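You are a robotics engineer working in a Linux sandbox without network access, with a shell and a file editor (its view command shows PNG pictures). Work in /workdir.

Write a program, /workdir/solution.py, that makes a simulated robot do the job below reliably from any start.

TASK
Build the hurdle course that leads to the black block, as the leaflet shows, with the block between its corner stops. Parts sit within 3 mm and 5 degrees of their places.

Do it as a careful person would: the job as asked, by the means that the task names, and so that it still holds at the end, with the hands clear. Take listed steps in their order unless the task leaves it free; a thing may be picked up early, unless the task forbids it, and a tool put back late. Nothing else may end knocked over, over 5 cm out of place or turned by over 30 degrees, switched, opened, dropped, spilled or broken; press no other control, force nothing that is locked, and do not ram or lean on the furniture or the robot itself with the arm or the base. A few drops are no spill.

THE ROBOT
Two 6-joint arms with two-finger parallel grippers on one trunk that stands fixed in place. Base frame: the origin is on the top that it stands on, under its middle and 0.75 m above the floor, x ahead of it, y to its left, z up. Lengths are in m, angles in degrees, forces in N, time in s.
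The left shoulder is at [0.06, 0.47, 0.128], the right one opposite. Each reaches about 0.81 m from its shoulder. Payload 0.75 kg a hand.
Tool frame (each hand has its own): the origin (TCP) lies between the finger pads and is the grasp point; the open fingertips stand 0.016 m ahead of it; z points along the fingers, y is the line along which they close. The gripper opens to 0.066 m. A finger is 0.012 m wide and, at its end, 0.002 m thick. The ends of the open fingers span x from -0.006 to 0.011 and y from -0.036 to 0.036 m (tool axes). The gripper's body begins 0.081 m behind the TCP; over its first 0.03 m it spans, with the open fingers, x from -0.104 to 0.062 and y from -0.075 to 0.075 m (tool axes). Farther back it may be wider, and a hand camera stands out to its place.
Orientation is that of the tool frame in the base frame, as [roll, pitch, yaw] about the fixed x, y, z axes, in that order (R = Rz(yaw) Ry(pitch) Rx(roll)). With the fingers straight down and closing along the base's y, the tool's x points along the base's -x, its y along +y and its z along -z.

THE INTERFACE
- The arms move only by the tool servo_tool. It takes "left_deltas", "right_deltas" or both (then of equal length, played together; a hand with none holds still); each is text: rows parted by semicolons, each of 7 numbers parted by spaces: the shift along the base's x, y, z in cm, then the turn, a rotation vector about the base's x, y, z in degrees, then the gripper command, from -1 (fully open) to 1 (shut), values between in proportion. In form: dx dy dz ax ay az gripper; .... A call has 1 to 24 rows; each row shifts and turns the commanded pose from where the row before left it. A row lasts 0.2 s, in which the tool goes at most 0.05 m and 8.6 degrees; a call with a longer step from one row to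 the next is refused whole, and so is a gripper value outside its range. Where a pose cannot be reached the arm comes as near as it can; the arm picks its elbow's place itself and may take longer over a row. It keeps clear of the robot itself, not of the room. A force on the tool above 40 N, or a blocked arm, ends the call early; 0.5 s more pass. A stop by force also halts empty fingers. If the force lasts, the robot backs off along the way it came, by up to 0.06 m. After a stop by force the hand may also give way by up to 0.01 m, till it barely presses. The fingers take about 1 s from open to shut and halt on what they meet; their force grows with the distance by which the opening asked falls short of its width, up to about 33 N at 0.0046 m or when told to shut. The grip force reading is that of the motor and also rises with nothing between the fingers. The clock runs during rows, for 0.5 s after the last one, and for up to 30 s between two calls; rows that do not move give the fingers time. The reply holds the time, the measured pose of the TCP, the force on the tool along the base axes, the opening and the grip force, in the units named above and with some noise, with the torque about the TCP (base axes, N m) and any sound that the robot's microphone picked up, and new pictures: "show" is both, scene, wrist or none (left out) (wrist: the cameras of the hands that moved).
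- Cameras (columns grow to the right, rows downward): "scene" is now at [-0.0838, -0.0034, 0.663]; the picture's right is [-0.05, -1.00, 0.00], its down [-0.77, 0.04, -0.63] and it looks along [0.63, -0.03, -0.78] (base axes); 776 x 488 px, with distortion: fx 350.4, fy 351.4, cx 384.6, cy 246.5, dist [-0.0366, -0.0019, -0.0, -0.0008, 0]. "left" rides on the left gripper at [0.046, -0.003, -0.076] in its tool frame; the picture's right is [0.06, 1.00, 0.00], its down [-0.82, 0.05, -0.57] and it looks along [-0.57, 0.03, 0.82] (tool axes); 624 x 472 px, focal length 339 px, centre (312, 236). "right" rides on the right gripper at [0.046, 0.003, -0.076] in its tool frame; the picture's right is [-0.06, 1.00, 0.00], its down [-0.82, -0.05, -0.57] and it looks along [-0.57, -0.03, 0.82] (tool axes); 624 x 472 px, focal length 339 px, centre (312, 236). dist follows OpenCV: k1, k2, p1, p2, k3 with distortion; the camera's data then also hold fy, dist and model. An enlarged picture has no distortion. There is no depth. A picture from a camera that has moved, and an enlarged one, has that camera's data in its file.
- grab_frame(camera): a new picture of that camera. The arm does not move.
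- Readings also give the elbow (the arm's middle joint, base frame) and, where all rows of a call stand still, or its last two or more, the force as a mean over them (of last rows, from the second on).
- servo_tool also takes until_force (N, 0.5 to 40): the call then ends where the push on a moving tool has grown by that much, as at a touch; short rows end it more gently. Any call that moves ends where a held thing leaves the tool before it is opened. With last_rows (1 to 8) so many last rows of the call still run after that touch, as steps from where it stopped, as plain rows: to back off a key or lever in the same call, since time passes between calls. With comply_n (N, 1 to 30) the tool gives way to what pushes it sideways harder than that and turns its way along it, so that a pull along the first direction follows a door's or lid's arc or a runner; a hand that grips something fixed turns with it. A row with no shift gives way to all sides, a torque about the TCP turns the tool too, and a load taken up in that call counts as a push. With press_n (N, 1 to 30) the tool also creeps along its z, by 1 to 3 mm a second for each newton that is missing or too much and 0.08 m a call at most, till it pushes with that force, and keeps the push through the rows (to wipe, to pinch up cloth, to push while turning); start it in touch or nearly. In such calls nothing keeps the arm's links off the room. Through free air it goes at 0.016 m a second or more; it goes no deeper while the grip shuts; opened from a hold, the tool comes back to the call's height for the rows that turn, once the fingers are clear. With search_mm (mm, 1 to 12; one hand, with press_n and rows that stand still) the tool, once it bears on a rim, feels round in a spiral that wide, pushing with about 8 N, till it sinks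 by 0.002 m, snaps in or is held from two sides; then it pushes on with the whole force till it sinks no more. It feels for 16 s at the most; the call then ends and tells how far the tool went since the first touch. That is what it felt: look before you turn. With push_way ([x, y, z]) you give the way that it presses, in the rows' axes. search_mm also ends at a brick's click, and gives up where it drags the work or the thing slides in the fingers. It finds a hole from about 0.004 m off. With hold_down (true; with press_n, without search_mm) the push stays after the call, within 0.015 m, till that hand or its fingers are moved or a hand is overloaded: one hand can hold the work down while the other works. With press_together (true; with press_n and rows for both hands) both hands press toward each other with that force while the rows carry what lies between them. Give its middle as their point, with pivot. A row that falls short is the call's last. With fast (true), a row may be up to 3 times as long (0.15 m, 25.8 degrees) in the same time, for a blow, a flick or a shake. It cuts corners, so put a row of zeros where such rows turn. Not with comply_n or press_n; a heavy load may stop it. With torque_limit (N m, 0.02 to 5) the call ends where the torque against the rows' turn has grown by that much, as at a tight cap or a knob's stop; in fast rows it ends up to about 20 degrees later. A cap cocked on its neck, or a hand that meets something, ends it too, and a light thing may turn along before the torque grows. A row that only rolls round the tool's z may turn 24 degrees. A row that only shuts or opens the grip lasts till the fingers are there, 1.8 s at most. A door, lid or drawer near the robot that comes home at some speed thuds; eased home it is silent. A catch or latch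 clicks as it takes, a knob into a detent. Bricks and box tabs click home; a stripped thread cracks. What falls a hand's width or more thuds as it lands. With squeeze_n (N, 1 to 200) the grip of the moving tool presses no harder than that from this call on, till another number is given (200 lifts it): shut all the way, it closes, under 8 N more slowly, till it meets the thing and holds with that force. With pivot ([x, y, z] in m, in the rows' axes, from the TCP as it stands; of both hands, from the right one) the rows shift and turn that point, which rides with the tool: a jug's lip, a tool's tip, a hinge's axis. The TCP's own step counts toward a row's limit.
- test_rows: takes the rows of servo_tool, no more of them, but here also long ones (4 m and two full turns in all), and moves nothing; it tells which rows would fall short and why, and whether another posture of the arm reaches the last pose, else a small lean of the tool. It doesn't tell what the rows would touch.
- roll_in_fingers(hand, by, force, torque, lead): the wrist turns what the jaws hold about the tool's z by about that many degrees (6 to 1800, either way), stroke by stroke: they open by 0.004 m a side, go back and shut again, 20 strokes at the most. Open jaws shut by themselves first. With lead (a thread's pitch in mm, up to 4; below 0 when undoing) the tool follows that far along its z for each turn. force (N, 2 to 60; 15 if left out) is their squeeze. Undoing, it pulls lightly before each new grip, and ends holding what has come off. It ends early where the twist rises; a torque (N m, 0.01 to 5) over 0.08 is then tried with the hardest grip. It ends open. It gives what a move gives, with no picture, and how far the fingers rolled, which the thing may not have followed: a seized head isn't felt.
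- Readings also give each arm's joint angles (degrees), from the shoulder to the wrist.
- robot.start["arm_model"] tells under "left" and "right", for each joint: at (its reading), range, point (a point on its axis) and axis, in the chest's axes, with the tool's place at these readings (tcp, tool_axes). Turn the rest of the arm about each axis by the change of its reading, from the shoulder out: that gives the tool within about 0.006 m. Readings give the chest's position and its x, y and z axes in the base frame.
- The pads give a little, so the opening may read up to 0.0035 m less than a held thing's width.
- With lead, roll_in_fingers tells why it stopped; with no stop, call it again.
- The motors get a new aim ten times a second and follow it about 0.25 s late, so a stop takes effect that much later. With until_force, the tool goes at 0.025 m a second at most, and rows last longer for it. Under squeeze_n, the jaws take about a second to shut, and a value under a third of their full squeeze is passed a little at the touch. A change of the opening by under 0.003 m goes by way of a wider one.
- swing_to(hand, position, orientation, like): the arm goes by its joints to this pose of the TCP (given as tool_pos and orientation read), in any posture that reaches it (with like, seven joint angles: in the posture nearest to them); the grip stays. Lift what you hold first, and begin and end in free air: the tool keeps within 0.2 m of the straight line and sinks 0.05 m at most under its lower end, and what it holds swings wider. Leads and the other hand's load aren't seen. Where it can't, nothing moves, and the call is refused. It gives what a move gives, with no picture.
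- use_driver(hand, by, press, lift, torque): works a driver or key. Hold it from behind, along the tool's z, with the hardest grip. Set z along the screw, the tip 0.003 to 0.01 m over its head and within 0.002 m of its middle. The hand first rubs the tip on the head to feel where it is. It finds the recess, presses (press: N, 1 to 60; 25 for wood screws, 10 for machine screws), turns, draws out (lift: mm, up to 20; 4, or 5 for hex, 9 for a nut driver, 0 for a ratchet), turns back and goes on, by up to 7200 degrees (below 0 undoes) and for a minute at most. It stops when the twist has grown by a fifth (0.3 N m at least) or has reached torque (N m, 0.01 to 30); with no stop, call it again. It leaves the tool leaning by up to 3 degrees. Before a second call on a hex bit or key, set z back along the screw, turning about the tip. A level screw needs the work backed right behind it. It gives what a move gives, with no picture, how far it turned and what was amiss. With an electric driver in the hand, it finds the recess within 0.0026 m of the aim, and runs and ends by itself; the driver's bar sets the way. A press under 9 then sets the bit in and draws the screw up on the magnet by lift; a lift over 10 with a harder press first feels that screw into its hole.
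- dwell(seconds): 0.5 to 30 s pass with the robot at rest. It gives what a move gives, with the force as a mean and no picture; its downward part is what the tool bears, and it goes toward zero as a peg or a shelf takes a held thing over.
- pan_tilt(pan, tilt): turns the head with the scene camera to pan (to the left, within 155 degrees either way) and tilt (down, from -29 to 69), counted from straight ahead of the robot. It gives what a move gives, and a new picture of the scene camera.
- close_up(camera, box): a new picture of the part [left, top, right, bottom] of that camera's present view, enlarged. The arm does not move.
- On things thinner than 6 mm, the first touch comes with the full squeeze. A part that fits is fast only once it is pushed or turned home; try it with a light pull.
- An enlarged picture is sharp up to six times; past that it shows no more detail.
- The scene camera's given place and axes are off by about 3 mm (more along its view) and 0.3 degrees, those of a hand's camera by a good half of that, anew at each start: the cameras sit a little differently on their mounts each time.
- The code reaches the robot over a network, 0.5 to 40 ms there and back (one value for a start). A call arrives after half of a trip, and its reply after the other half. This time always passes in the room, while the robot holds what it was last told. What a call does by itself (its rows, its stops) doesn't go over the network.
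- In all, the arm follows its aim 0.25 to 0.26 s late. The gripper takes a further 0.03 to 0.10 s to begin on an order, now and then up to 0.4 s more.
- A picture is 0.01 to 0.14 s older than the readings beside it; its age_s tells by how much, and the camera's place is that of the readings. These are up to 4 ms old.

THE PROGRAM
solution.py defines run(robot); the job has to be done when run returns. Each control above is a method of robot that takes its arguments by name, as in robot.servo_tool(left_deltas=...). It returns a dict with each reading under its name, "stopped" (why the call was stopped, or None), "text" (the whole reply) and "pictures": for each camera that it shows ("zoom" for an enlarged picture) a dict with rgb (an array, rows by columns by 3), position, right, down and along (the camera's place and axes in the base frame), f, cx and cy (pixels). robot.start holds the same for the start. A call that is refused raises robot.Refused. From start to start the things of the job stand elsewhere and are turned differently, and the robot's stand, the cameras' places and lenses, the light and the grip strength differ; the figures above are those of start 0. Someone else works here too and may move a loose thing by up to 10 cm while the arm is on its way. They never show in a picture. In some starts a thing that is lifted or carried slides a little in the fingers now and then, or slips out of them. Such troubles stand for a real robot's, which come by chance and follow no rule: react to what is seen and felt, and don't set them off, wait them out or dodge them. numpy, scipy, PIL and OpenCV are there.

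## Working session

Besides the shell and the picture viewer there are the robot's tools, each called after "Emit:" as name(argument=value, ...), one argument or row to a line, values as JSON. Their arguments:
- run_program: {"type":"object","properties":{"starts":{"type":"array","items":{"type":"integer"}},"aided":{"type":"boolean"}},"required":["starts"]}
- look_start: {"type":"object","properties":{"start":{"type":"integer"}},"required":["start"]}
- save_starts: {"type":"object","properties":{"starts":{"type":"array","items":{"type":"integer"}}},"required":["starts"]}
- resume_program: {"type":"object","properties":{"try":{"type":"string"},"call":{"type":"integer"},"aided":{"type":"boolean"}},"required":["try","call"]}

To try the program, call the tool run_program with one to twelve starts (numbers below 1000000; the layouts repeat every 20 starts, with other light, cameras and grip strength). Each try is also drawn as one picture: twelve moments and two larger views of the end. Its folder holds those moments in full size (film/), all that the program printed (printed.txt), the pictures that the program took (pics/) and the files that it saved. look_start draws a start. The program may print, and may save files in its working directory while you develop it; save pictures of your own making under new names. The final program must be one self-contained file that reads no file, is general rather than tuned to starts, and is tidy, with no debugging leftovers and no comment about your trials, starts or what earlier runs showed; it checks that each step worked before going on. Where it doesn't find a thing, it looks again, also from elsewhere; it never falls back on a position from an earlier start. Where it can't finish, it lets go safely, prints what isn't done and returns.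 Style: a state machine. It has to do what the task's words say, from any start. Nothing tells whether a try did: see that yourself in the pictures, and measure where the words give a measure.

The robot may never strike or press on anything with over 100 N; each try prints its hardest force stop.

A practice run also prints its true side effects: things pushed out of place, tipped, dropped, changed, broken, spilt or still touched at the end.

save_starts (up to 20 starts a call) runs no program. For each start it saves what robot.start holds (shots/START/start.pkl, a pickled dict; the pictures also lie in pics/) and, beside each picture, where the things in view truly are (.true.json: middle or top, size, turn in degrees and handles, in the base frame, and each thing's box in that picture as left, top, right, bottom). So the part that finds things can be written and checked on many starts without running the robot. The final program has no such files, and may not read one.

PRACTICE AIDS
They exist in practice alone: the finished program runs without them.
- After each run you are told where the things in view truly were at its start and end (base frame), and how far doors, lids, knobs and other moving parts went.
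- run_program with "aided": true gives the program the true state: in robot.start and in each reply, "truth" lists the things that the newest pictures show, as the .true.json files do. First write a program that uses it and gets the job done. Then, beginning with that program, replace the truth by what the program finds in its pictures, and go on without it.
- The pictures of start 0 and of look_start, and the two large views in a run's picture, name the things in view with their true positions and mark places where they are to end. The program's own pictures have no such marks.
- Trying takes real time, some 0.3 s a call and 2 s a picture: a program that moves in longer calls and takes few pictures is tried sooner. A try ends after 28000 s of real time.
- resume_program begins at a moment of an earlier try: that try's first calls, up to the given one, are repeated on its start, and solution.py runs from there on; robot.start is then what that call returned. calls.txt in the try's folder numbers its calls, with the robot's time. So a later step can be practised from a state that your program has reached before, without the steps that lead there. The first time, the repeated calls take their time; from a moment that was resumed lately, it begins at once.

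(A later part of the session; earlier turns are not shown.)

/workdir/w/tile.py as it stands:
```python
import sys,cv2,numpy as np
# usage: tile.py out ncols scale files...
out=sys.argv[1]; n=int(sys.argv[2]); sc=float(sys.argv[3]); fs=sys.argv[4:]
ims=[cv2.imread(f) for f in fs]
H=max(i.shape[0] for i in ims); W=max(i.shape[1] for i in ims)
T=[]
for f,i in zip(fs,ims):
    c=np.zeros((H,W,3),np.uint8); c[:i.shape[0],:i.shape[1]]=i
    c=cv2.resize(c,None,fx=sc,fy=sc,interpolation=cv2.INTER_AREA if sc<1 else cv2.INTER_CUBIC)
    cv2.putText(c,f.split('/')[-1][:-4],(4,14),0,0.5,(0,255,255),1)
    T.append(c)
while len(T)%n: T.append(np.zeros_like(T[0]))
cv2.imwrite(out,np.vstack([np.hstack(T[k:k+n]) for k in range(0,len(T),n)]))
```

```bash
cd /workdir; P=runs/004_start0/pics; python3 w/tile.py w/a.png 2 1 $P/0{04,06,09,11}_zoom.png;  python3 w/tile.py w/b.png 2 1 $P/07{3,4,5,7}_right.png
```

```text
(no output)
```

View /workdir/w/a.png

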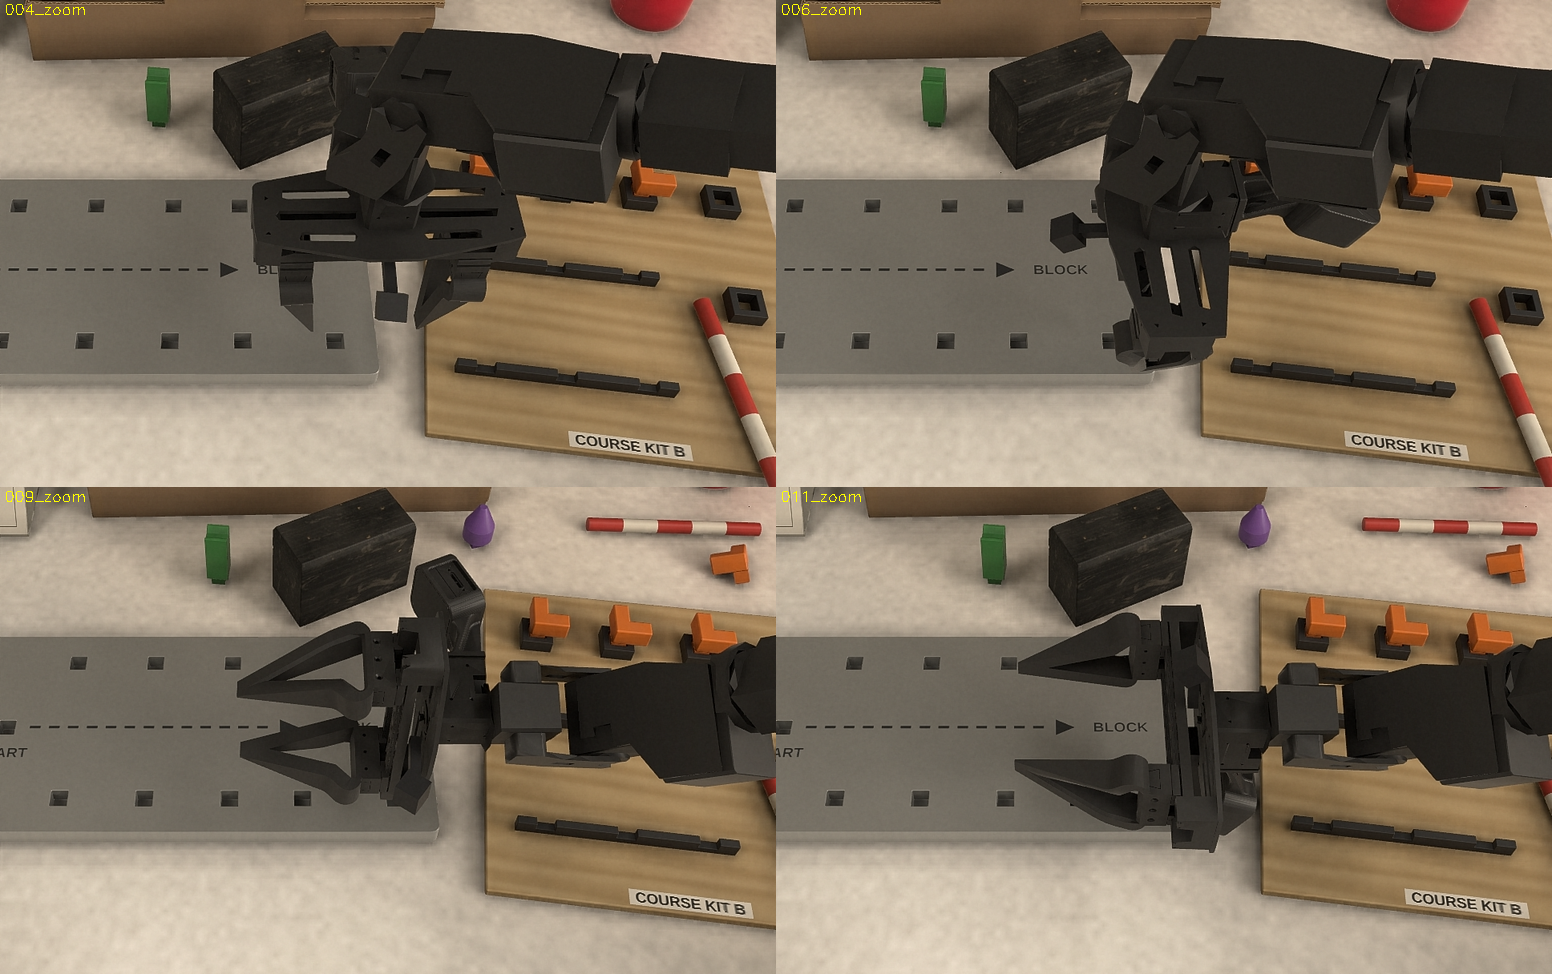

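View /workdir/w/b.png

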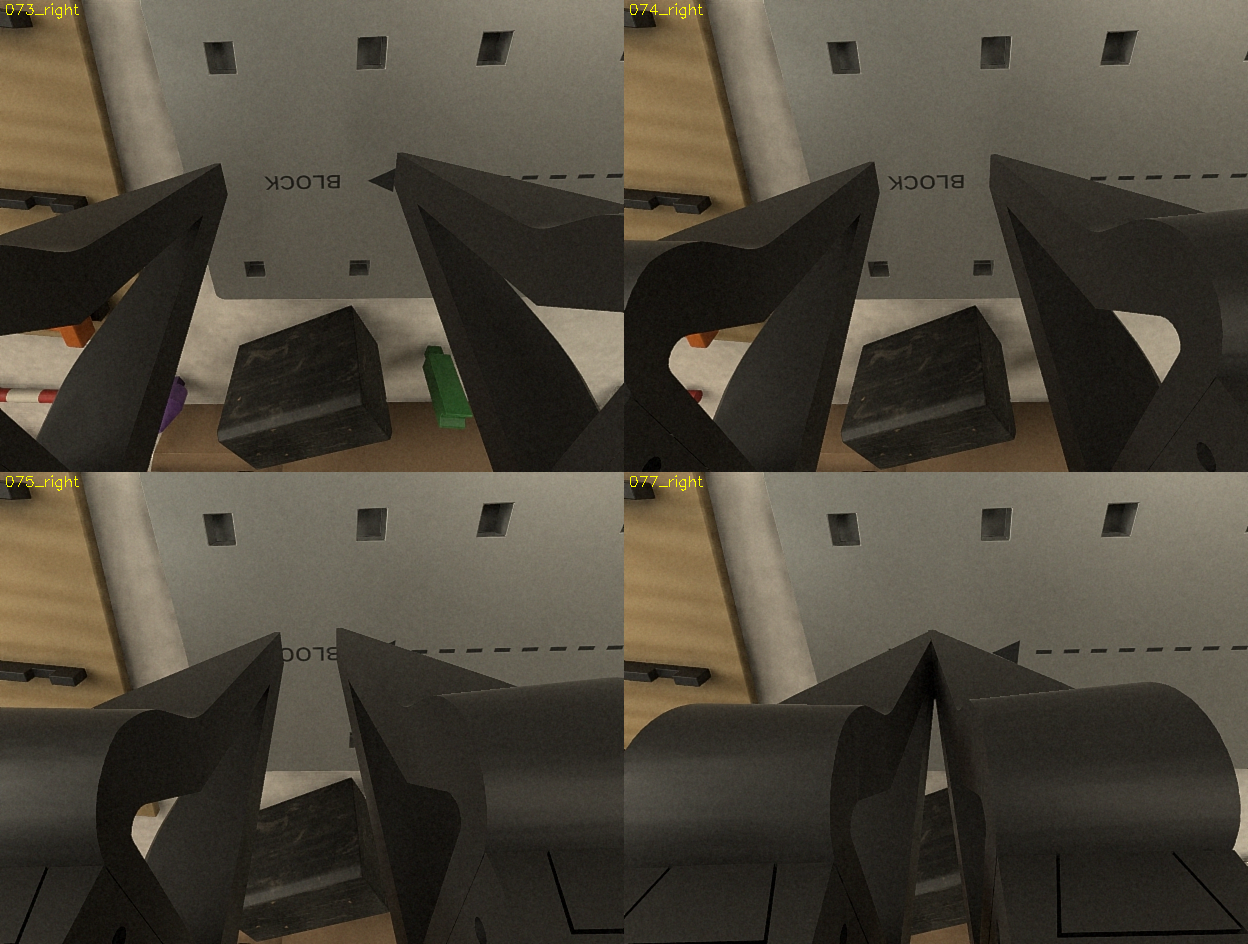

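```bash
cd /workdir; cat > w/util.py <<'E'
import json,cv2,numpy as np,pickle,glob
np.set_printoptions(precision=4,suppress=True,linewidth=170)
def load(f):
    p=json.load(open(f[:-4]+'.json'))
    for k in('position','right','down','along','dist'):
        if k in p: p[k]=np.array(p[k],float)
    p['rgb']=cv2.imread(f)[:,:,::-1].copy()
    return p
def back(p,u,v,z):
    d=p['along']+p['right']*(u-p['cx'])/p['f']+p['down']*(v-p['cy'])/p['f']
    return p['position']+d*(z-p['position'][2])/d[2]
def last(): return sorted(glob.glob('/workdir/runs/*'))[-1]
E
cat > w/t1.py <<'E'
from util import *
from scipy.spatial.transform import Rotation as Rot
p=load('/workdir/runs/003_start0/pics/010_zoom.png')
for u,v in [(47.5,236),(141,152.5),(242,152.5),(343,153),(430,153),(540.5,153),(116,328),(228,328),(339,328.5),(434,328.5),(555,328.5)]:
    print(back(p,u,v,0.018)-[0.33,0.05,0])
print(back(p,590,119,0.018),back(p,613,371,0.018),back(p,22,118,0.018))
L=pickle.load(open('/workdir/runs/004_start0/log.pkl','rb'))
m=pickle.load(open('/workdir/shots/0/start.pkl','rb'))['arm_model']['right']
def fk(q):
    R=np.eye(3);t=np.zeros(3)
    for i in range(7):
        a=np.array(m['axis'][i]); 
        if not a.any(): continue
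        Ri=Rot.from_rotvec(a/np.linalg.norm(a)*np.radians(q[i]-m['at'][i])).as_matrix(); c=np.array(m['point'][i])
        t=t+R@(c-Ri@c); R=R@Ri
    return R@np.array(m['tcp'])+t+[0,0,0.128], R@np.array(m['tool_axes']).T
for r in L[:14]:
    if 'right_tool_pos' not in r: print(r.keys()); continue
    t,R=fk(r['right_joint angles']); R2=Rot.from_euler('xyz',r['right_orientation'],degrees=True).as_matrix()
    print(r['right_joint angles'],(t-r['right_tool_pos'])*1000,np.degrees(Rot.from_matrix(R@R2.T).as_rotvec()))
t,R=fk([0]*7); print(t,R)
print(L[-2]['text'])
E
cd w; python3 t1.py
```

```text
[0.0072 0.1441 0.018 ]
[0.0663 0.0978 0.018 ]
[0.0663 0.0378 0.018 ]
[ 0.0659 -0.0222  0.018 ]
[ 0.0659 -0.0739  0.018 ]
[ 0.0659 -0.1395  0.018 ]
[-0.052   0.0979  0.018 ]
[-0.052   0.0374  0.018 ]
[-0.0523 -0.0226  0.018 ]
[-0.0523 -0.0739  0.018 ]
[-0.0523 -0.1392  0.018 ]
[ 0.4216 -0.1212  0.018 ] [ 0.2522 -0.1179  0.018 ] [0.4224 0.2229 0.018 ]
[62.5, 14.9, 0.0, 95.2, 0.2, 70.0, 62.4] [0.4574 0.2714 0.1778] [ 0.0968 -0.0329 -0.0193]
dict_keys(['stopped', 'text', '2.94 times; it has an f, cx and cy of its own', 'tag', 'wall'])
[62.8, 15.1, 0.0, 95.5, 0.1, 69.8, 152.5] [ 0.137  -0.4775  0.1562] [-0.0585 -0.0309 -0.0842]
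dict_keys(['stopped', 'text', '2.94 times; it has an f, cx and cy of its own', 'tag', 'wall'])
[55.0, 19.1, 0.0, 124.7, -41.2, -60.7, 113.2] [-0.1856  0.237   0.1111] [-0.0256  0.0499  0.0098]
dict_keys(['stopped', 'text', '2.94 times; it has an f, cx and cy of its own', 'tag', 'wall'])
[54.9, 19.2, 0.0, 125.0, -41.0, -60.9, -157.2] [ 0.1932 -0.1079 -0.1626] [-0.0109  0.0062 -0.1231]
dict_keys(['stopped', 'text', '2.94 times; it has an f, cx and cy of its own', 'tag', 'wall'])
[60.2, 27.0, 0.0, 73.6, -0.2, 80.2, 60.1] [-0.1762  0.4512  0.2687] [ 0.1071 -0.0177 -0.0165]
[60.2, 27.0, 0.0, 73.6, -0.2, 80.3, 60.1] [-0.3492 -0.0513  0.2737] [ 0.0203  0.0319 -0.0168]
[60.2, 27.0, 0.0, 73.6, -0.2, 80.3, 60.1] [-0.3492 -0.1513  0.1737] [ 0.0203  0.0319 -0.0168]
[60.2, 27.1, 0.0, 73.5, -0.2, 80.3, 60.1] [-0.141   0.1123 -0.257 ] [ 0.0203  0.0319 -0.0168]
[60.2, 27.1, 0.0, 73.5, -0.2, 80.3, 60.1] [-0.241   0.0123 -0.257 ] [ 0.0203  0.0319 -0.0168]
[60.2, 27.2, 0.0, 73.3, -0.2, 80.5, 60.1] [ 0.0417 -0.1442 -0.1681] [-0.0666  0.0815 -0.0176]
[ 0.1193 -0.47    0.9277] [[ 1.     -0.0009 -0.0008]
 [ 0.0008  1.      0.    ]
 [ 0.0008  0.      1.    ]]
t: 63.3
left_tool_pos: [0.2002, 0.6202, 0.2465]
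left_orientation: [-179.4, -0.4, -179.9]
left_wrist_force: [1.0, -0.1, 1.7]
left_mean force: [0.86, 0.91, -0.07]
left_torque: [-0.05, -0.02, 0.04]
left_gripper_width: 0.066
left_gripper_force: 0.0
left_joint angles: [-47.1, -28.5, 0.0, 113.5, 0.1, 95.8, -47.1]
left_elbow: [-0.002, 0.404, 0.4198]
right_tool_pos: [0.299, -0.051, 0.1061]
right_orientation: [-178.5, -0.8, 179.9]
right_wrist_force: [4.5, 7.8, 1.1]
right_mean force: [5.32, 8.89, 2.0]
right_torque: [-0.14, 0.09, 0.0]
right_gripper_width: 0.0
right_gripper_force: 26.0
right_joint angles: [60.3, 28.2, 0.0, 73.1, 0.0, 80.4, 60.4]
right_elbow: [0.1559, -0.301, 0.3639]
right joints allow a turn about the tool's z of: [110.0, -230.0]
chest position: [-0.0, 0.0001, 0.128]
chest axes: [[1.0, 0.0, 0.0], [0.0, 1.0, 0.0], [0.0, 0.0, 1.0]]
head pan, tilt: [-0.1, 50.0]
```

```bash
cd /workdir; cat > w/kin0.py <<'E'
import numpy as np
from scipy.spatial.transform import Rotation as Rot
def Rz(a): c,s=np.cos(a),np.sin(a); return np.array([[c,-s,0],[s,c,0],[0,0,1.]])
def Ry(a): c,s=np.cos(a),np.sin(a); return np.array([[c,0,s],[0,1,0],[-s,0,c]])
def Rx(a): c,s=np.cos(a),np.sin(a); return np.array([[1,0,0],[0,c,-s],[0,s,c]])
SH={'left':np.array([0.06,0.47,0.128]),'right':np.array([0.06,-0.47,0.128])}
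SG={'left':np.array([-1,1,1,-1,1,-1.]),'right':np.ones(6)}
A,B,L2,L3=0.05955,0.3,0.3,0.1997
def fk(h,q):
    R1=Rz(q[0]); R2=R1@Ry(q[1]); R3=R2@Ry(q[2]); R=R3@Rz(q[3])@Ry(q[4])@Rz(q[5])
    T=np.eye(4); T[:3,:3]=R; T[:3,3]=SH[h]+R2@[A,0,B]+R3[:,2]*L2+R[:,2]*L3
    return T
def ik(h,T):
    w=T[:3,3]-L3*T[:3,2]-SH[h]; q1=np.arctan2(w[1],w[0]); r=np.hypot(w[0],w[1]); d=np.linalg.norm(w); L1=np.hypot(A,B)
    c=(d*d-L1*L1-L2*L2)/(2*L1*L2)
    if abs(c)>1: return None
    e=np.arccos(c); a=np.arctan2(r,w[2])-np.arctan2(L2*np.sin(e),L1+L2*c); o=np.arctan2(A,B)
    q2=a-o; q3=e+o
    M=(Rz(q1)@Ry(q2+q3)).T@T[:3,:3]
    return np.array([q1,q2,q3,np.arctan2(M[1,2],M[0,2]),np.arccos(np.clip(M[2,2],-1,1)),np.arctan2(M[2,1],-M[2,0])])
def qread(h,r): return np.radians(np.delete(r[h+'_joint angles'],2))*SG[h]
def Tread(h,r):
    T=np.eye(4); T[:3,:3]=Rot.from_euler('xyz',r[h+'_orientation'],degrees=True).as_matrix(); T[:3,3]=r[h+'_tool_pos']; return T
LO=np.radians([-175,-104,2,-175,-105,-175]); HI=np.radians([175,70,178,175,126,175])
E
cat > solution.py <<'E'
import numpy as np, cv2, pickle, time, os, sys
sys.path.insert(0,'/workdir/w')
from kin0 import *
def proj(p,X):
    d=np.array(X)-p['position']; z=d@p['along']; x=d@p['right']/z; y=d@p['down']/z
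    r=x*x+y*y; k=p.get('dist',[0,0]); s=1+k[0]*r+k[1]*r*r
    return p['cx']+p['f']*x*s, p['cy']+p['f']*y*s
LOG=[]
def run(robot):
    def rec(tag,r,**k):
        d=dict(r); d['tag']=tag; d.update(k); LOG.append(d); return r
    rng=np.random.default_rng(1)
    def park(h): robot.swing_to(hand=h,position=[0.2,0.62*(1 if h=='left' else -1),0.25],orientation=[180,0,180])
    park('left'); park('right')
    r=rec('scene',robot.pan_tilt(pan=0,tilt=52)); p=r['pictures']['scene']
    def zoom(X,w,h=None):
        u,v=proj(p,X); h=h or w*0.63
        return rec('szoom',robot.close_up(camera='scene',box=[int(u-w),int(v-h),int(u+w),int(v+h)]))
    zoom([0.31,0.03,0.018],125)
    for h in('right','left'):
        s=1 if h=='left' else -1
        n=0; first=True
        while n<36:
            pos=np.array([rng.uniform(0.24,0.38),rng.uniform(-0.12,0.2),rng.uniform(0.13,0.2)])
            lean=np.radians(rng.uniform(0,40)); d=rng.uniform(0,2*np.pi)
            R=Rot.from_rotvec(lean*np.array([np.cos(d),np.sin(d),0])).as_matrix()@Rz(rng.uniform(-2.2,2.2))@Ry(np.pi)
            T=np.eye(4);T[:3,:3]=R;T[:3,3]=pos
            q=ik(h,T)
            if q is None or (q<LO+0.1).any() or (q>HI-0.1).any() or q[2]<0.5 or q[4]<0.3: continue
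            c=pos+R@[0.046,0,-0.076]; a=R@[-0.4,0,0.92]; X=c+a*(0.018-c[2])/a[2]
            if abs(X[0]-0.33)>0.06 or abs(X[1]-0.05)>0.12: continue
            try:
                r=robot.swing_to(hand=h,position=list(pos),orientation=list(Rot.from_matrix(R).as_euler('xyz',degrees=True)),like=list(np.insert(np.degrees(q*SG[h]),2,0)))
            except robot.Refused as e:
                print('ref',e); continue
            r=rec('pose',robot.servo_tool(**{h+'_deltas':'0 0 0 0 0 0 -1'},show='wrist'),hand=h,cmd=T)
            n+=1
        park(h)
    pickle.dump(LOG,open('log.pkl','wb'))
E
```

```text
(no output)
```

Emit:
run_program(
  starts=[0,20],
)

```text
start 0: the program ran to its end; ended at 188 s after 150 calls; force stops 0; side effects: none; picture: runs/005_start0/film.png
truly, at the start (base frame, m): corner stop middle [0.427, -0.225, 0.023], turned -97.0 degrees; corner stop middle [0.419, -0.287, 0.023], turned -97.0 degrees; corner stop middle [0.411, -0.351, 0.023], turned -97.0 degrees; corner stop middle [0.501, -0.397, 0.007], turned -27.0 degrees; block middle [0.484, -0.062, 0.038], turned -154.0 degrees; hurdle post middle [0.459, 0.472, 0.067], turned -101.0 degrees; hurdle post middle [0.39, 0.485, 0.067], turned -101.0 degrees; striped bar middle [0.23, -0.366, 0.014], turned 93.0 degrees; hurdle post middle [0.443, 0.388, 0.053], turned -101.0 degrees; hurdle post middle [0.374, 0.401, 0.053], turned -101.0 degrees; striped bar middle [0.281, -0.488, 0.006], turned 117.0 degrees; hurdle post middle [0.49, 0.04, 0.03], turned 174.0 degrees; hurdle post middle [0.324, 0.371, 0.038], turned 137.0 degrees; striped bar middle [0.548, -0.36, 0.006], turned -2.0 degrees; start cone middle [0.533, -0.184, 0.023], turned -164.0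 degrees; drink bottle cap middle [0.631, -0.414, 0.228], turned -65.0 degrees
truly, at the end (base frame, m): corner stop middle [0.427, -0.225, 0.023], turned -97.0 degrees; corner stop middle [0.419, -0.287, 0.023], turned -97.0 degrees; corner stop middle [0.411, -0.351, 0.023], turned -97.0 degrees; corner stop middle [0.501, -0.397, 0.007], turned -27.0 degrees; block middle [0.484, -0.062, 0.038], turned -154.0 degrees; hurdle post middle [0.459, 0.472, 0.067], turned -101.0 degrees; hurdle post middle [0.39, 0.485, 0.067], turned -101.0 degrees; striped bar middle [0.23, -0.366, 0.014], turned 93.0 degrees; hurdle post middle [0.443, 0.388, 0.053], turned -101.0 degrees; hurdle post middle [0.374, 0.401, 0.053], turned -101.0 degrees; striped bar middle [0.281, -0.488, 0.006], turned 117.0 degrees; hurdle post middle [0.49, 0.04, 0.03], turned 174.0 degrees; hurdle post middle [0.324, 0.371, 0.038], turned 137.0 degrees; striped bar middle [0.548, -0.36, 0.006], turned -2.0 degrees; start cone middle [0.533, -0.184, 0.023], turned -164.0 degrees; course parts board middle [0.359, 0.404, 0.01], turned -101.0 degrees

start 20: the program ran to its end; ended at 190 s after 150 calls; force stops 0; side effects: none; picture: runs/005_start20/film.png
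truly, at the start (base frame, m): corner stop middle [0.427, -0.225, 0.023], turned -97.0 degrees; corner stop middle [0.419, -0.287, 0.023], turned -97.0 degrees; corner stop middle [0.411, -0.351, 0.023], turned -97.0 degrees; corner stop middle [0.501, -0.397, 0.007], turned -27.0 degrees; block middle [0.484, -0.062, 0.038], turned -154.0 degrees; hurdle post middle [0.459, 0.472, 0.067], turned -101.0 degrees; hurdle post middle [0.39, 0.485, 0.067], turned -101.0 degrees; striped bar middle [0.23, -0.366, 0.014], turned 93.0 degrees; hurdle post middle [0.443, 0.388, 0.053], turned -101.0 degrees; hurdle post middle [0.374, 0.401, 0.053], turned -101.0 degrees; striped bar middle [0.281, -0.488, 0.006], turned 117.0 degrees; hurdle post middle [0.49, 0.04, 0.03], turned 174.0 degrees; hurdle post middle [0.324, 0.371, 0.038], turned 137.0 degrees; striped bar middle [0.548, -0.36, 0.006], turned -2.0 degrees; start cone middle [0.533, -0.184, 0.023], turned -164.0 degrees; course parts board middle [0.359, 0.404, 0.01], turned -101.0 degrees
truly, at the end (base frame, m): corner stop middle [0.427, -0.225, 0.023], turned -97.0 degrees; corner stop middle [0.419, -0.287, 0.023], turned -97.0 degrees; corner stop middle [0.411, -0.351, 0.023], turned -97.0 degrees; corner stop middle [0.501, -0.397, 0.007], turned -27.0 degrees; block middle [0.484, -0.062, 0.038], turned -154.0 degrees; hurdle post middle [0.459, 0.472, 0.067], turned -101.0 degrees; hurdle post middle [0.39, 0.485, 0.067], turned -101.0 degrees; striped bar middle [0.23, -0.366, 0.014], turned 93.0 degrees; hurdle post middle [0.443, 0.388, 0.053], turned -101.0 degrees; hurdle post middle [0.374, 0.401, 0.053], turned -101.0 degrees; striped bar middle [0.281, -0.488, 0.006], turned 117.0 degrees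; hurdle post middle [0.49, 0.04, 0.03], turned 174.0 degrees; hurdle post middle [0.324, 0.371, 0.038], turned 137.0 degrees; striped bar middle [0.548, -0.36, 0.006], turned -2.0 degrees; start cone middle [0.533, -0.184, 0.023], turned -164.0 degrees; course parts board middle [0.359, 0.404, 0.01], turned -101.0 degrees
```

```bash
cd /workdir; ls runs; d=$(ls -d runs/*| tail -1); python3 w/tile.py w/a.png 4 0.6 $(ls $d/pics/*_right.png | sed -n 2,13p)
```

```text
002_start1
003_start0
004_start0
005_start0
005_start20
```

View /workdir/w/a.png

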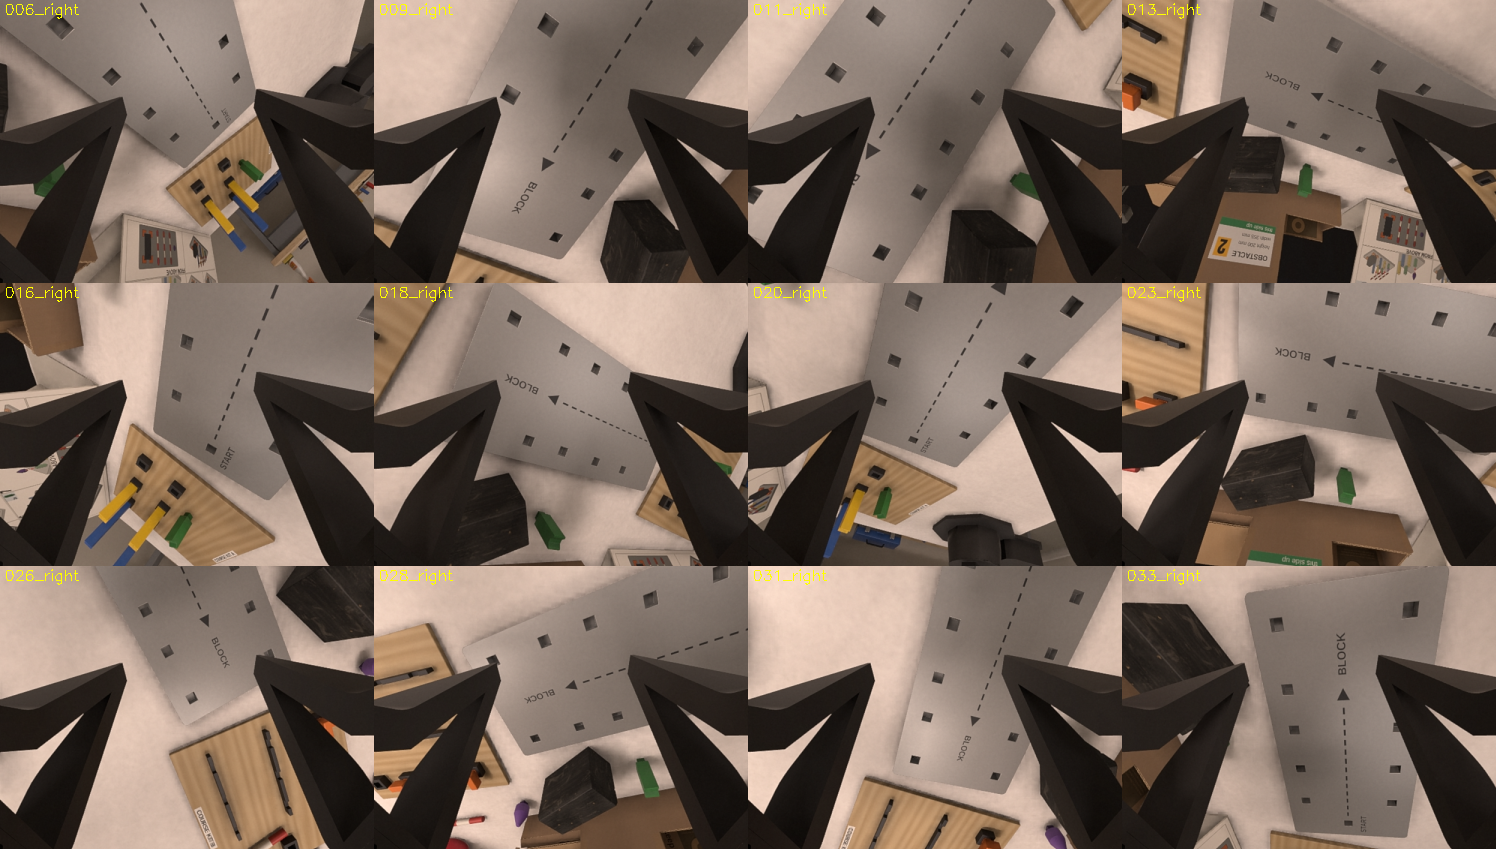

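```bash
cd /workdir/w; cat > t2.py <<'E'
from util import *
L=pickle.load(open('/workdir/runs/005_start20/log.pkl','rb'))
p=L[1]['pictures']['zoom']
s=4000.
ys=0.05+0.18-np.arange(1440)/s; xs=0.337+0.095-np.arange(760)/s
Y,X=np.meshgrid(ys,xs)
D=np.stack([X,Y,np.full_like(X,0.018)],-1)-p['position']
z=D@p['along']; u=p['cx']+p['f']*(D@p['right'])/z; v=p['cy']+p['f']*(D@p['down'])/z
im=cv2.remap(p['rgb'],u.astype('f4'),v.astype('f4'),cv2.INTER_CUBIC)
cv2.imwrite('a.png',im[:,:,::-1])
print({k:v for k,v in p.items() if k!='rgb'})
g=cv2.cvtColor(im,cv2.COLOR_RGB2GRAY).astype('f4')
bg=cv2.medianBlur(g.astype('u1'),101).astype('f4')
m=(g<bg*0.78).astype('u1')
n,lab,st,ce=cv2.connectedComponentsWithStats(m)
for i in range(1,n):
    if st[i,4]>100 and st[i,4]<5000:
        x0,y0,w,h,a=st[i]
        print('y %.1f..%.1f x %.1f..%.1f'%(180-(x0+w-.5)/4,180-(x0-.5)/4,95-(y0+h-.5)/4,95-(y0-.5)/4))
E
python3 t2.py
```

```text
{'position': array([-0.085 , -0.    ,  0.6614]), 'right': array([-0.0003, -1.    ,  0.    ]), 'down': array([-0.7887,  0.0003, -0.6148]), 'along': array([ 0.6148, -0.0002, -0.7887]), 'f': 1125.3, 'cx': 436.2, 'cy': 118.4, 'age_s': 0.025}
y -84.6..-69.6 x 91.6..95.1
y 160.1..171.9 x 73.6..82.6
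y -170.6..-157.9 x 69.1..81.4
y 91.1..103.6 x 49.6..62.4
y 30.6..43.1 x 49.6..61.9
y -29.9..-17.4 x 49.4..61.4
y -81.9..-69.1 x 48.9..61.6
y -147.6..-134.9 x 48.9..61.1
y 137.6..150.1 x -9.4..2.9
y -73.4..-59.6 x -10.1..3.1
y -95.1..-88.1 x -7.6..0.4
y -102.6..-96.6 x -7.6..0.4
y -111.4..-103.4 x -7.9..0.4
y -119.6..-112.6 x -7.9..0.4
y -127.9..-120.9 x -7.6..0.4
y 118.9..127.1 x -3.9..-1.6
y 104.6..112.9 x -4.1..-1.6
y 90.6..98.6 x -4.1..-1.6
y 76.4..84.6 x -4.1..-1.6
y 62.4..70.4 x -4.1..-1.6
y 48.1..56.4 x -4.4..-1.9
y 33.9..42.4 x -4.4..-1.9
y 19.9..28.4 x -4.4..-1.9
y 5.6..13.9 x -4.4..-2.1
y -8.4..-0.1 x -4.6..-2.1
y -22.6..-14.4 x -4.6..-2.1
y -36.6..-28.4 x -4.6..-2.1
y -50.9..-42.6 x -4.6..-2.4
y 156.1..162.4 x -28.9..-20.6
y 148.6..155.4 x -28.9..-20.6
y 141.6..148.9 x -28.9..-20.6
y 133.4..140.4 x -28.9..-20.6
y 125.9..132.6 x -28.9..-20.6
y 91.4..103.9 x -68.9..-56.6
y 30.9..43.4 x -69.4..-56.9
y -29.6..-17.1 x -69.6..-57.1
y -81.6..-68.9 x -69.6..-57.4
y -147.1..-134.6 x -69.9..-57.6
```

View /workdir/w/a.png

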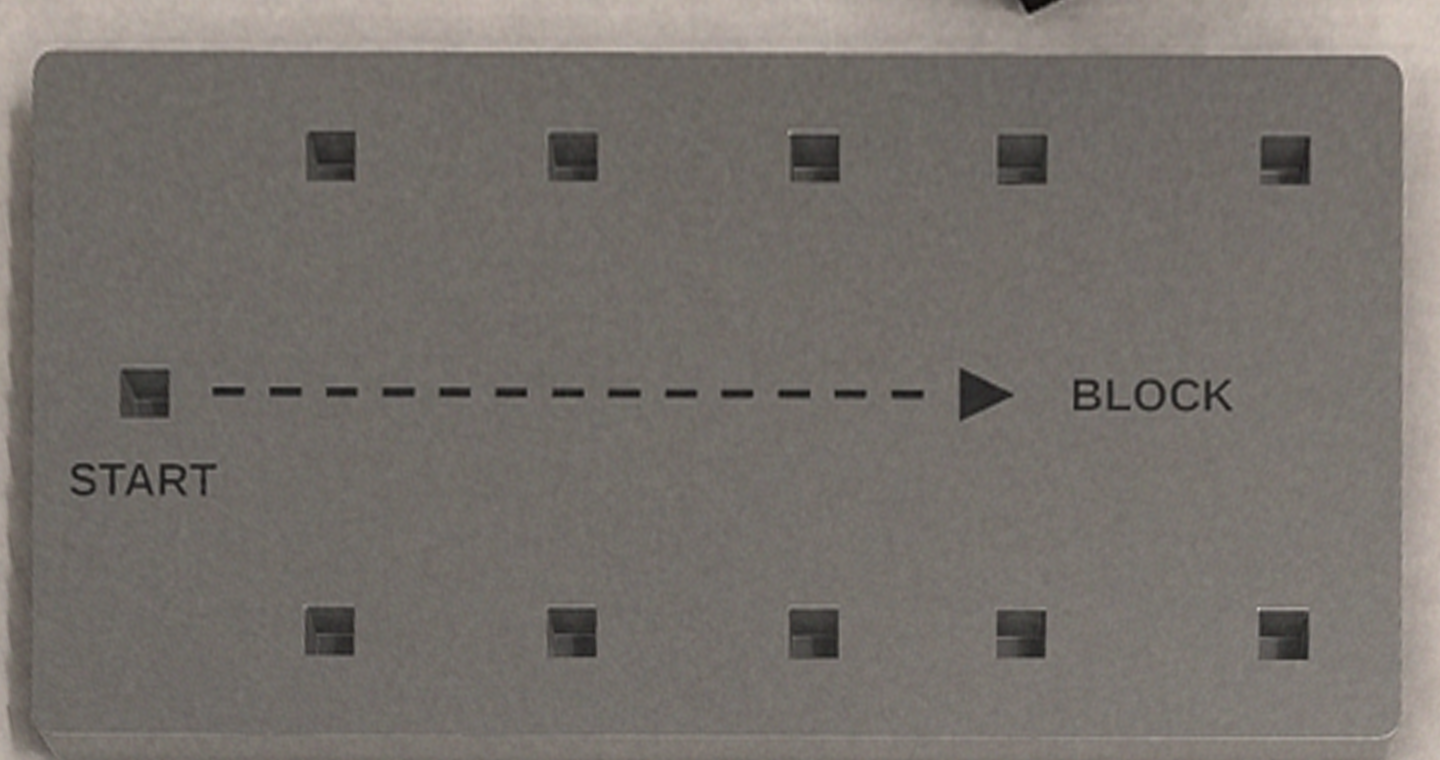

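```bash
cd /workdir/w; cat > vis0.py <<'E'
import numpy as np, cv2
from scipy.spatial.transform import Rotation as Rot
def expm(v):
    T=np.eye(4); T[:3,:3]=Rot.from_rotvec(v[:3]).as_matrix(); T[:3,3]=v[3:]; return T
def logm(T): return np.r_[Rot.from_matrix(T[:3,:3]).as_rotvec(),T[:3,3]]
def inv(T):
    I=np.eye(4); I[:3,:3]=T[:3,:3].T; I[:3,3]=-T[:3,:3].T@T[:3,3]; return I
def app(T,P): return P@T[:3,:3].T+T[:3,3]
def camT(p):
    T=np.eye(4); U,_,V=np.linalg.svd(np.stack([p['right'],p['down'],p['along']],1)); T[:3,:3]=U@V; T[:3,3]=p['position']; return T
def pix(p,C): return C[...,:2]/np.maximum(C[...,2:],1e-3)*p['f']+[p['cx'],p['cy']]-OFF
OFF=0.5
def samp(img,uv):
    sh=uv.shape[:-1]; m=uv.reshape(-1,2).astype('f4'); n=len(m); k=-n%1024
    m=np.vstack([m,np.zeros((k,2),'f4')]).reshape(-1,1024,2)
    o=cv2.remap(img,m,None,cv2.INTER_LINEAR,borderMode=cv2.BORDER_CONSTANT)
    return o.reshape((-1,)+img.shape[2:])[:n].reshape(sh+img.shape[2:])
def layout(par):
    ys,yg,yy,yb,y1,y2,xp,xs,hw,d0,dp,dl,dw,a0,a1,aw=par
    holes=[(0,ys)]+[(s*xp,y) for y in(yg,yy,yb) for s in(-1,1)]+[(s*xs,y) for y in(y1,y2) for s in(-1,1)]
    sq=np.array([[-1,-1],[1,-1],[1,1],[-1,1.]])
    polys=[np.array(h)+sq*hw for h in holes]+[np.array([0,d0-dp*i])+sq*[dw,dl] for i in range(13)]+[np.array([[aw,a0],[-aw,a0],[0,a1]])]
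    P=[];N=[];I=[]
    for k,po in enumerate(polys):
        for a,b in zip(po,np.roll(po,-1,0)):
            d=b-a; l=np.linalg.norm(d); fr=[.2,.4,.6,.8] if l>10 else ([.3,.7] if l>5 else [.5])
            for f in fr: P.append(a+d*f); N.append([d[1]/l,-d[0]/l]); I.append(k)
    P=np.c_[np.array(P)/1000,np.full(len(P),0.018)]; N=np.c_[N,np.zeros(len(P))]
    return P,N,np.array(I),polys
PAR=np.array([142.3,96.2,36.2,-23.8,-75.3,-140.5,59,59,6.25,121.7,14,4,1.1,-60,-73.6,6.6])
def finger_mask(p):
    return None
def edges(p,T,P,N,R):
    g=p['g']; C=app(T,P); uv=pix(p,C); tv=pix(p,app(T,P+np.cross([0,0,1],N)*1e-4))-uv
    tv/=np.linalg.norm(tv,axis=1)[:,None]+1e-12; n=np.c_[-tv[:,1],tv[:,0]]
    out=pix(p,app(T,P+N*1e-4))-uv; n*=np.sign((n*out).sum(1))[:,None]
    s=np.arange(-R-2,R+2.01,0.5)
    pr=np.mean([samp(g,uv[:,None]+n[:,None]*s[None,:,None]+tv[:,None]*k) for k in(-1,0,1)],0)
    lo=pr[:,:-4]; hi=pr[:,4:]; d=(hi-lo); ss=s[2:-2]
    sc=d*np.exp(-(ss/R)**2*0.5); j=np.clip(sc.argmax(1),1,len(ss)-2); i=np.arange(len(P))
    a,b,c=d[i,j-1],d[i,j],d[i,j+1]
    off=ss[j]+0.5*np.clip(0.5*(a-c)/np.minimum(a-2*b+c,-1e-6),-1,1)
    H,W=g.shape
    ok=(b>0.12*hi[i,j])&(b>6)&(b>=a)&(b>=c)&(uv[:,0]>R+2)&(uv[:,0]<W-R-3)&(uv[:,1]>R+2)&(uv[:,1]<H-R-3)&(C[:,2]>0.02)
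    if 'free' in p: ok&=samp(p['free'],uv)>0.99
    return ok,uv+n*off[:,None],n
def refine(p,T,P,N,Rs=(8,5,3,2,2)):
    for R in Rs:
        ok,q,n=edges(p,T,P,N,R)
        if ok.sum()<20: return T,0,9,None
        for it in range(4):
            C=app(T,P[ok]); r=((pix(p,C)-q[ok])*n[ok]).sum(1)
            gC=np.c_[n[ok],-(n[ok]*C[:,:2]).sum(1)/C[:,2]]*(p['f']/C[:,2:])
            J=np.c_[np.cross(C,gC),gC]; w=1/(1+(r/(0.2*R))**2)
            A=J.T@(J*w[:,None])+np.diag([1/0.1**2]*3+[1/0.02**2]*3)
            T=expm(-np.linalg.solve(A,J.T@(w*r)))@T
    return T,(abs(r)<1).sum(),np.median(abs(r)),(ok,q,n)
def prep(p):
    p['g']=cv2.GaussianBlur(p['rgb'].astype('f4').mean(2),(0,0),0.7)
def coarse(p,T,polys,sr=0.06,st=0.008,seed=0):
    g=p['g']; bg=cv2.morphologyEx(cv2.GaussianBlur(g,(0,0),1.2),cv2.MORPH_CLOSE,np.ones((45,45)))
    D=np.clip((bg-g)/(bg+5)-0.1,0,0.3)*(bg>45)
    if 'free' in p: D*=p['free']
    cs=np.array([po.mean(0) for po in polys[:11]+polys[-1:]])
    ring=np.array([[1,0],[0,1],[-1,0],[0,-1],[1,1],[1,-1],[-1,1],[-1,-1]])
    pos=[c+r*3.5 for c in cs for r in ring]+[po.mean(0)+[0,k] for po in polys[11:-1] for k in(-2,2)]
    neg=[c+r*11 for c in cs for r in ring]+[po.mean(0)+[k*3,0] for po in polys[11:-1] for k in(-2,2)]
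    Q=np.c_[np.array(pos+neg)/1000,np.full(2*len(pos),0.018)]; w=np.r_[np.ones(len(pos)),-np.ones(len(pos))]
    C=app(T,Q); rng=np.random.default_rng(seed); sg=np.array([sr]*3+[st]*3)
    X=rng.normal(size=(6000,6))*sg
    for k,bl in enumerate((4,3,2,1.5,1,1)):
        Db=cv2.GaussianBlur(D.astype('f4'),(0,0),bl)
        CC=np.einsum('nij,pj->npi',Rot.from_rotvec(X[:,:3]).as_matrix(),C)+X[:,None,3:]
        sc=samp(Db,pix(p,CC))@w
        b=X[np.argsort(-sc)[:30]]; best=b[0]
        X=np.vstack([b,np.repeat(b,60,0)+rng.normal(size=(1800,6))*sg*0.3*0.7**k])
    return expm(best)@T
E
cat > t3.py <<'E'
from util import *
from vis0 import *
from kin0 import *
import sys
P,N,I,polys=layout(PAR)
res={}
for run in sys.argv[1:]:
    L=pickle.load(open(f'/workdir/runs/{run}/log.pkl','rb'))
    Tp=np.eye(4); Tp[:2,3]=[0.33,0.05]
    out=[]
    for h in('left','right'):
        G=np.median([r['pictures'][h]['rgb'].mean(2) for r in L if r.get('hand')==h],0)
        cv2.imwrite(f'med_{h}.png',G)
        free=1-cv2.dilate((G<np.median(G[:100])*0.42).astype('f4')*(np.arange(472)>140)[:,None].astype('f4'),np.ones((7,7)))
        cv2.imwrite(f'free_{h}.png',free*255)
        for r in L:
            if r.get('hand')!=h: continue
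            p=r['pictures'][h]; prep(p); p['free']=free
            T0=inv(camT(p))@Tp
            best=None
            for seed in range(3):
                T=coarse(p,T0,polys,seed=seed); T,n,med,m=refine(p,T,P,N)
                if best is None or n>best[1]: best=(T,n,med,m)
                if n>90 and med<0.25: break
            T,n,med,m=best
            Tt=Tread(h,r); X=inv(Tt)@camT(p); Ttrue=Tp@inv(T)@inv(X)
            e=np.degrees(Rot.from_matrix(Ttrue[:3,:3]@Tt[:3,:3].T).as_rotvec())
            if run==sys.argv[1] and len(out)%3==0: print(h[0],n,'%.2f'%med,np.degrees(qread(h,r)).round(),((Ttrue-Tt)[:3,3]*1000).round(1),e.round(1),(Tt[:3,:3].T@e).round(1))
            out.append(dict(h=h,n=n,med=med,T=T,m=m,X=X,Tt=Tt,Ttrue=Ttrue,q=qread(h,r),cmd=r['cmd'],p={k:p[k] for k in('f','cx','cy')},force=r[h+'_wrist_force'],torque=r[h+'_torque']))
    res[run]=out
pickle.dump(res,open('cal.pkl','wb'))
E
time python3 t3.py 005_start0 005_start20
```

```text
l 228 0.21 [-58.  -1. 107.  20.  58.  39.] [-1.8  0.2  1.2] [-1.5  0.7  0.8] [ 0.4 -1.2 -1.4]
l 213 0.22 [ -61.   45.   33.  -12.  101. -120.] [-3.8 -0.4  3. ] [-1.2  0.6  0.4] [ 0.2  1.3 -0.3]
l 203 0.19 [-41.  16.  82. -14.  94.  46.] [-0.4 -0.4  1.8] [-1.5  0.4  0.9] [ 0.5 -1.6 -0.4]
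l 131 0.16 [-50.  17.  84.  -2.  78. -36.] [-2.6  0.1  1.7] [-1.5  0.4  0.9] [ 1.6  0.  -0.9]
l 165 0.21 [-52.  24.  76.  -0.  81.  37.] [-1.1 -0.4  1.9] [-1.5  0.5  0.9] [ 0.5 -1.5 -0.8]
l 168 0.16 [-64.   4.  95.   7.  77. -91.] [-4.5  0.3  0.8] [-1.4  0.7  0.7] [ 0.8  1.2 -0.9]
l 172 0.18 [-57.   9.  91.  13.  83.   7.] [-4.2  0.1  0.1] [-1.4 -0.1  0.7] [ 0.6 -1.1 -1. ]
l 143 0.27 [-68.  31.  62.  14.  90.   8.] [-2.   0.5  0.9] [-1.5  0.8  0.7] [ 1.2 -1.1 -0.8]
l 154 0.19 [-60.  -3. 117.  -7.  37. -66.] [-1.4  0.5  2.3] [-1.4  0.9  1.2] [ 1.1  0.4 -1.7]
l 113 0.20 [-68.  23.  79.  10.  65. -27.] [-2.4  0.6  1.9] [-1.4  0.9  0.9] [ 1.3 -0.3 -1.3]
l 102 0.18 [-54.  40.  44. -11. 106.  46.] [-1.2  0.3  2.5] [-1.5  0.5  0.6] [ 0.2 -1.7 -0.2]
l 129 0.23 [-62.  34.  57.  -8.  95. -18.] [-2.3  0.6  2.7] [-1.5  0.8  0.7] [ 1.7 -0.6 -0.4]
r 162 0.13 [ 45.  48.  37.  34.  94. -10.] [-0.7  1.6  0.1] [ 1.1 -0.4  1.4] [-0.4 -0.2 -1.8]
r 133 0.29 [ 70.  17.  82. -13.  74.  47.] [-0.9  0.7 -2.5] [-0.1  0.3  1.6] [-0.4  0.2 -1.6]
r 182 0.14 [ 59.  42.  44.   2.  85. -58.] [-2.   0.5 -1.6] [0.3 0.  1.7] [-0.1 -0.5 -1.7]
r 165 0.33 [ 64.  40.  42.   5. 102.  84.] [-0.5  1.1 -2. ] [0.3 0.3 1.8] [ 0.   0.3 -1.8]
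r 123 0.17 [ 74.  33.  62. -18.  76. -49.] [-3.1  0.6 -3.4] [-0.6 -0.2  1.5] [ 0.1  0.1 -1.6]
r 115 0.22 [ 68.  28.  61. -12.  88. 101.] [-1.2  0.7 -2.3] [-0.5  0.1  1.7] [ 0.2  0.  -1.8]
r 134 0.30 [60. 29. 60. -5. 92. 20.] [-2.   1.4 -2. ] [0.1 0.1 1.7] [-0.2 -0.2 -1.7]
r 82 0.20 [ 58.  46.  32.   0. 103. 132.] [-0.5 -0.9 -1.6] [0.4 0.3 1.9] [ 0.2  0.4 -1.9]
r 187 0.24 [ 53.   3. 103.  18.  57.  20.] [-0.5  2.1 -1.4] [ 0.4 -0.6  1.3] [-0.3 -0.2 -1.5]
r 187 0.21 [68. 34. 56.  0. 93. 32.] [-0.8  0.9 -2.1] [0.3 0.5 1.8] [-0.5  0.2 -1.8]
r 135 0.22 [  75.   29.   69.  -28.   71. -157.] [-1.1 -0.6 -3.3] [-1.1  0.1  1.4] [ 0.1 -0.4 -1.8]
r 120 0.32 [59. 27. 71. -3. 84. 27.] [-1.5  1.  -2.2] [0.3 0.  1.6] [-0.3 -0.2 -1.6][ WARN:0@0.632] global loadsave.cpp:1063 imwrite_ Unsupported depth image for selected encoder is fallbacked to CV_8U.

real	0m57.784s
user	1m17.539s
sys	0m1.488s
```

```bash
cd /workdir/w; cat > t4.py <<'E'
from util import *
from vis0 import *
from kin0 import *
from scipy.optimize import least_squares
res=pickle.load(open('cal.pkl','rb'))
# bundle adjustment of the plate layout
obs=[o for r in res.values() for o in r if o['n']>90]
par=PAR.copy()
for it in range(3):
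    P,N,I,_=layout(par); dP=[(layout(par+np.eye(16)[k]*0.001)[0]-P)/0.001 for k in range(16)]
    A=np.zeros((16,16)); b=np.zeros(16); rs=[]
    for o in obs:
        ok,q,n=o['m']; p=o['p']
        for k in range(2):
            T=o['T']; C=app(T,P[ok]); r=((pix(p,C)-q[ok])*n[ok]).sum(1)
            gC=np.c_[n[ok],-(n[ok]*C[:,:2]).sum(1)/C[:,2]]*(p['f']/C[:,2:]); J=np.c_[np.cross(C,gC),gC]; w=1/(1+(r/0.4)**2)
            if k==0: o['T']=expm(-np.linalg.solve(J.T@(J*w[:,None]),J.T@(w*r)))@T
        K=np.array([(gC*(d[ok]@T[:3,:3].T)).sum(1) for d in dP]).T
        H=np.linalg.inv(J.T@(J*w[:,None])); B=J.T@(K*w[:,None])
        A+=K.T@(K*w[:,None])-B.T@H@B; b+=K.T@(w*r)-B.T@H@(J.T@(w*r)); rs.append(np.median(abs(r)))
    for k in(1,3): A[k,k]+=1e7
    par=par-np.linalg.solve(A,b); print(par.round(2),np.mean(rs))
Tp=np.eye(4); Tp[:2,3]=[0.33,0.05]
def qfine(h,o):
    q=o['q'].copy()
    f=lambda q: np.r_[(fk(h,q)[:3,3]-o['Tt'][:3,3])/0.00005,Rot.from_matrix(fk(h,q)[:3,:3]@o['Tt'][:3,:3].T).as_rotvec()/0.0005,(q-o['q'])/0.0005]
    return least_squares(f,q).x
for run,out in res.items():
    for h in('left','right'):
        O=[o for o in out if o['h']==h and o['n']>100]
        for o in O:
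            o['Ttrue']=Tp@inv(o['T'])@inv(o['X']); o['qf']=qfine(h,o)
            o['qt']=ik(h,o['Ttrue']); o['qc']=ik(h,o['cmd'])
        print(run,h,len(O),'X std',np.std([logm(o['X']) for o in O],0), logm(O[0]['X']))
        E=np.degrees([o['qt']-o['qf'] for o in O]); print('mean',E.mean(0),'sd',E.std(0))
        C=np.degrees([o['qf']-o['qc'] for o in O]); print('track mean',C.mean(0),'sd',C.std(0))
pickle.dump(res,open('cal2.pkl','wb'))
E
python3 t4.py
```

```text
[ 142.25   96.2    36.18  -23.8   -75.22 -140.41   59.01   58.96    6.11  121.55   14.02    3.95    1.08  -59.85  -73.57    6.64] 0.19154435734813316
[ 142.22   96.2    36.18  -23.8   -75.2  -140.41   58.99   58.95    6.07  121.49   14.02    3.94    1.08  -59.81  -73.56    6.65] 0.14629275467161507
[ 142.2    96.2    36.19  -23.8   -75.2  -140.41   58.98   58.94    6.06  121.47   14.02    3.94    1.08  -59.79  -73.56    6.66] 0.14080201513393711
005_start0 left 36 X std [0.0007 0.0011 0.0006 0.0004 0.0004 0.0002] [-0.4897 -0.4621  1.4593  0.0471 -0.0032 -0.0754]
mean [ 0.2684 -0.8991  1.1108 -1.2586 -1.035  -0.3543] sd [0.2036 0.2854 0.5344 0.2194 0.3347 0.3292]
track mean [0.003  1.0939 0.3576 0.0317 0.0014 0.0178] sd [0.1389 0.9323 0.3735 0.2298 0.2909 0.2276]
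005_start0 right 35 X std [0.001  0.0011 0.0006 0.0005 0.0006 0.0002] [-0.4693 -0.4964  1.5745  0.0455  0.0028 -0.0769]
mean [ 0.0681 -0.0664  0.5761  0.2555 -0.6287 -1.6109] sd [0.1078 0.2466 0.4835 0.2157 0.3116 0.2567]
track mean [-0.0091  1.3627  0.3335 -0.0246  0.094  -0.0342] sd [0.1335 1.0126 0.452  0.2952 0.2957 0.2783]
005_start20 left 36 X std [0.0015 0.0011 0.0008 0.0005 0.0004 0.0002] [-0.4905 -0.4612  1.4576  0.047  -0.0029 -0.0757]
mean [ 0.1922 -0.8308  0.9549 -1.2771 -0.8562 -0.7073] sd [0.208  0.2366 0.4244 0.2141 0.3032 0.3037]
track mean [0.0105 1.1124 0.3355 0.0407 0.0423 0.0419] sd [0.174  0.9629 0.3974 0.2387 0.2907 0.2394]
005_start20 right 34 X std [0.0012 0.0014 0.0007 0.0005 0.0007 0.0003] [-0.4659 -0.4974  1.5749  0.0462  0.0026 -0.077 ]
mean [-0.0453 -0.4119  0.214   0.4158  0.0248 -1.723 ] sd [0.2408 0.3441 0.6406 0.2209 0.3632 0.2628]
track mean [ 0.0025  1.2638  0.4431 -0.0285  0.0319 -0.0393] sd [0.1433 1.0327 0.4854 0.2917 0.292  0.3101]
```

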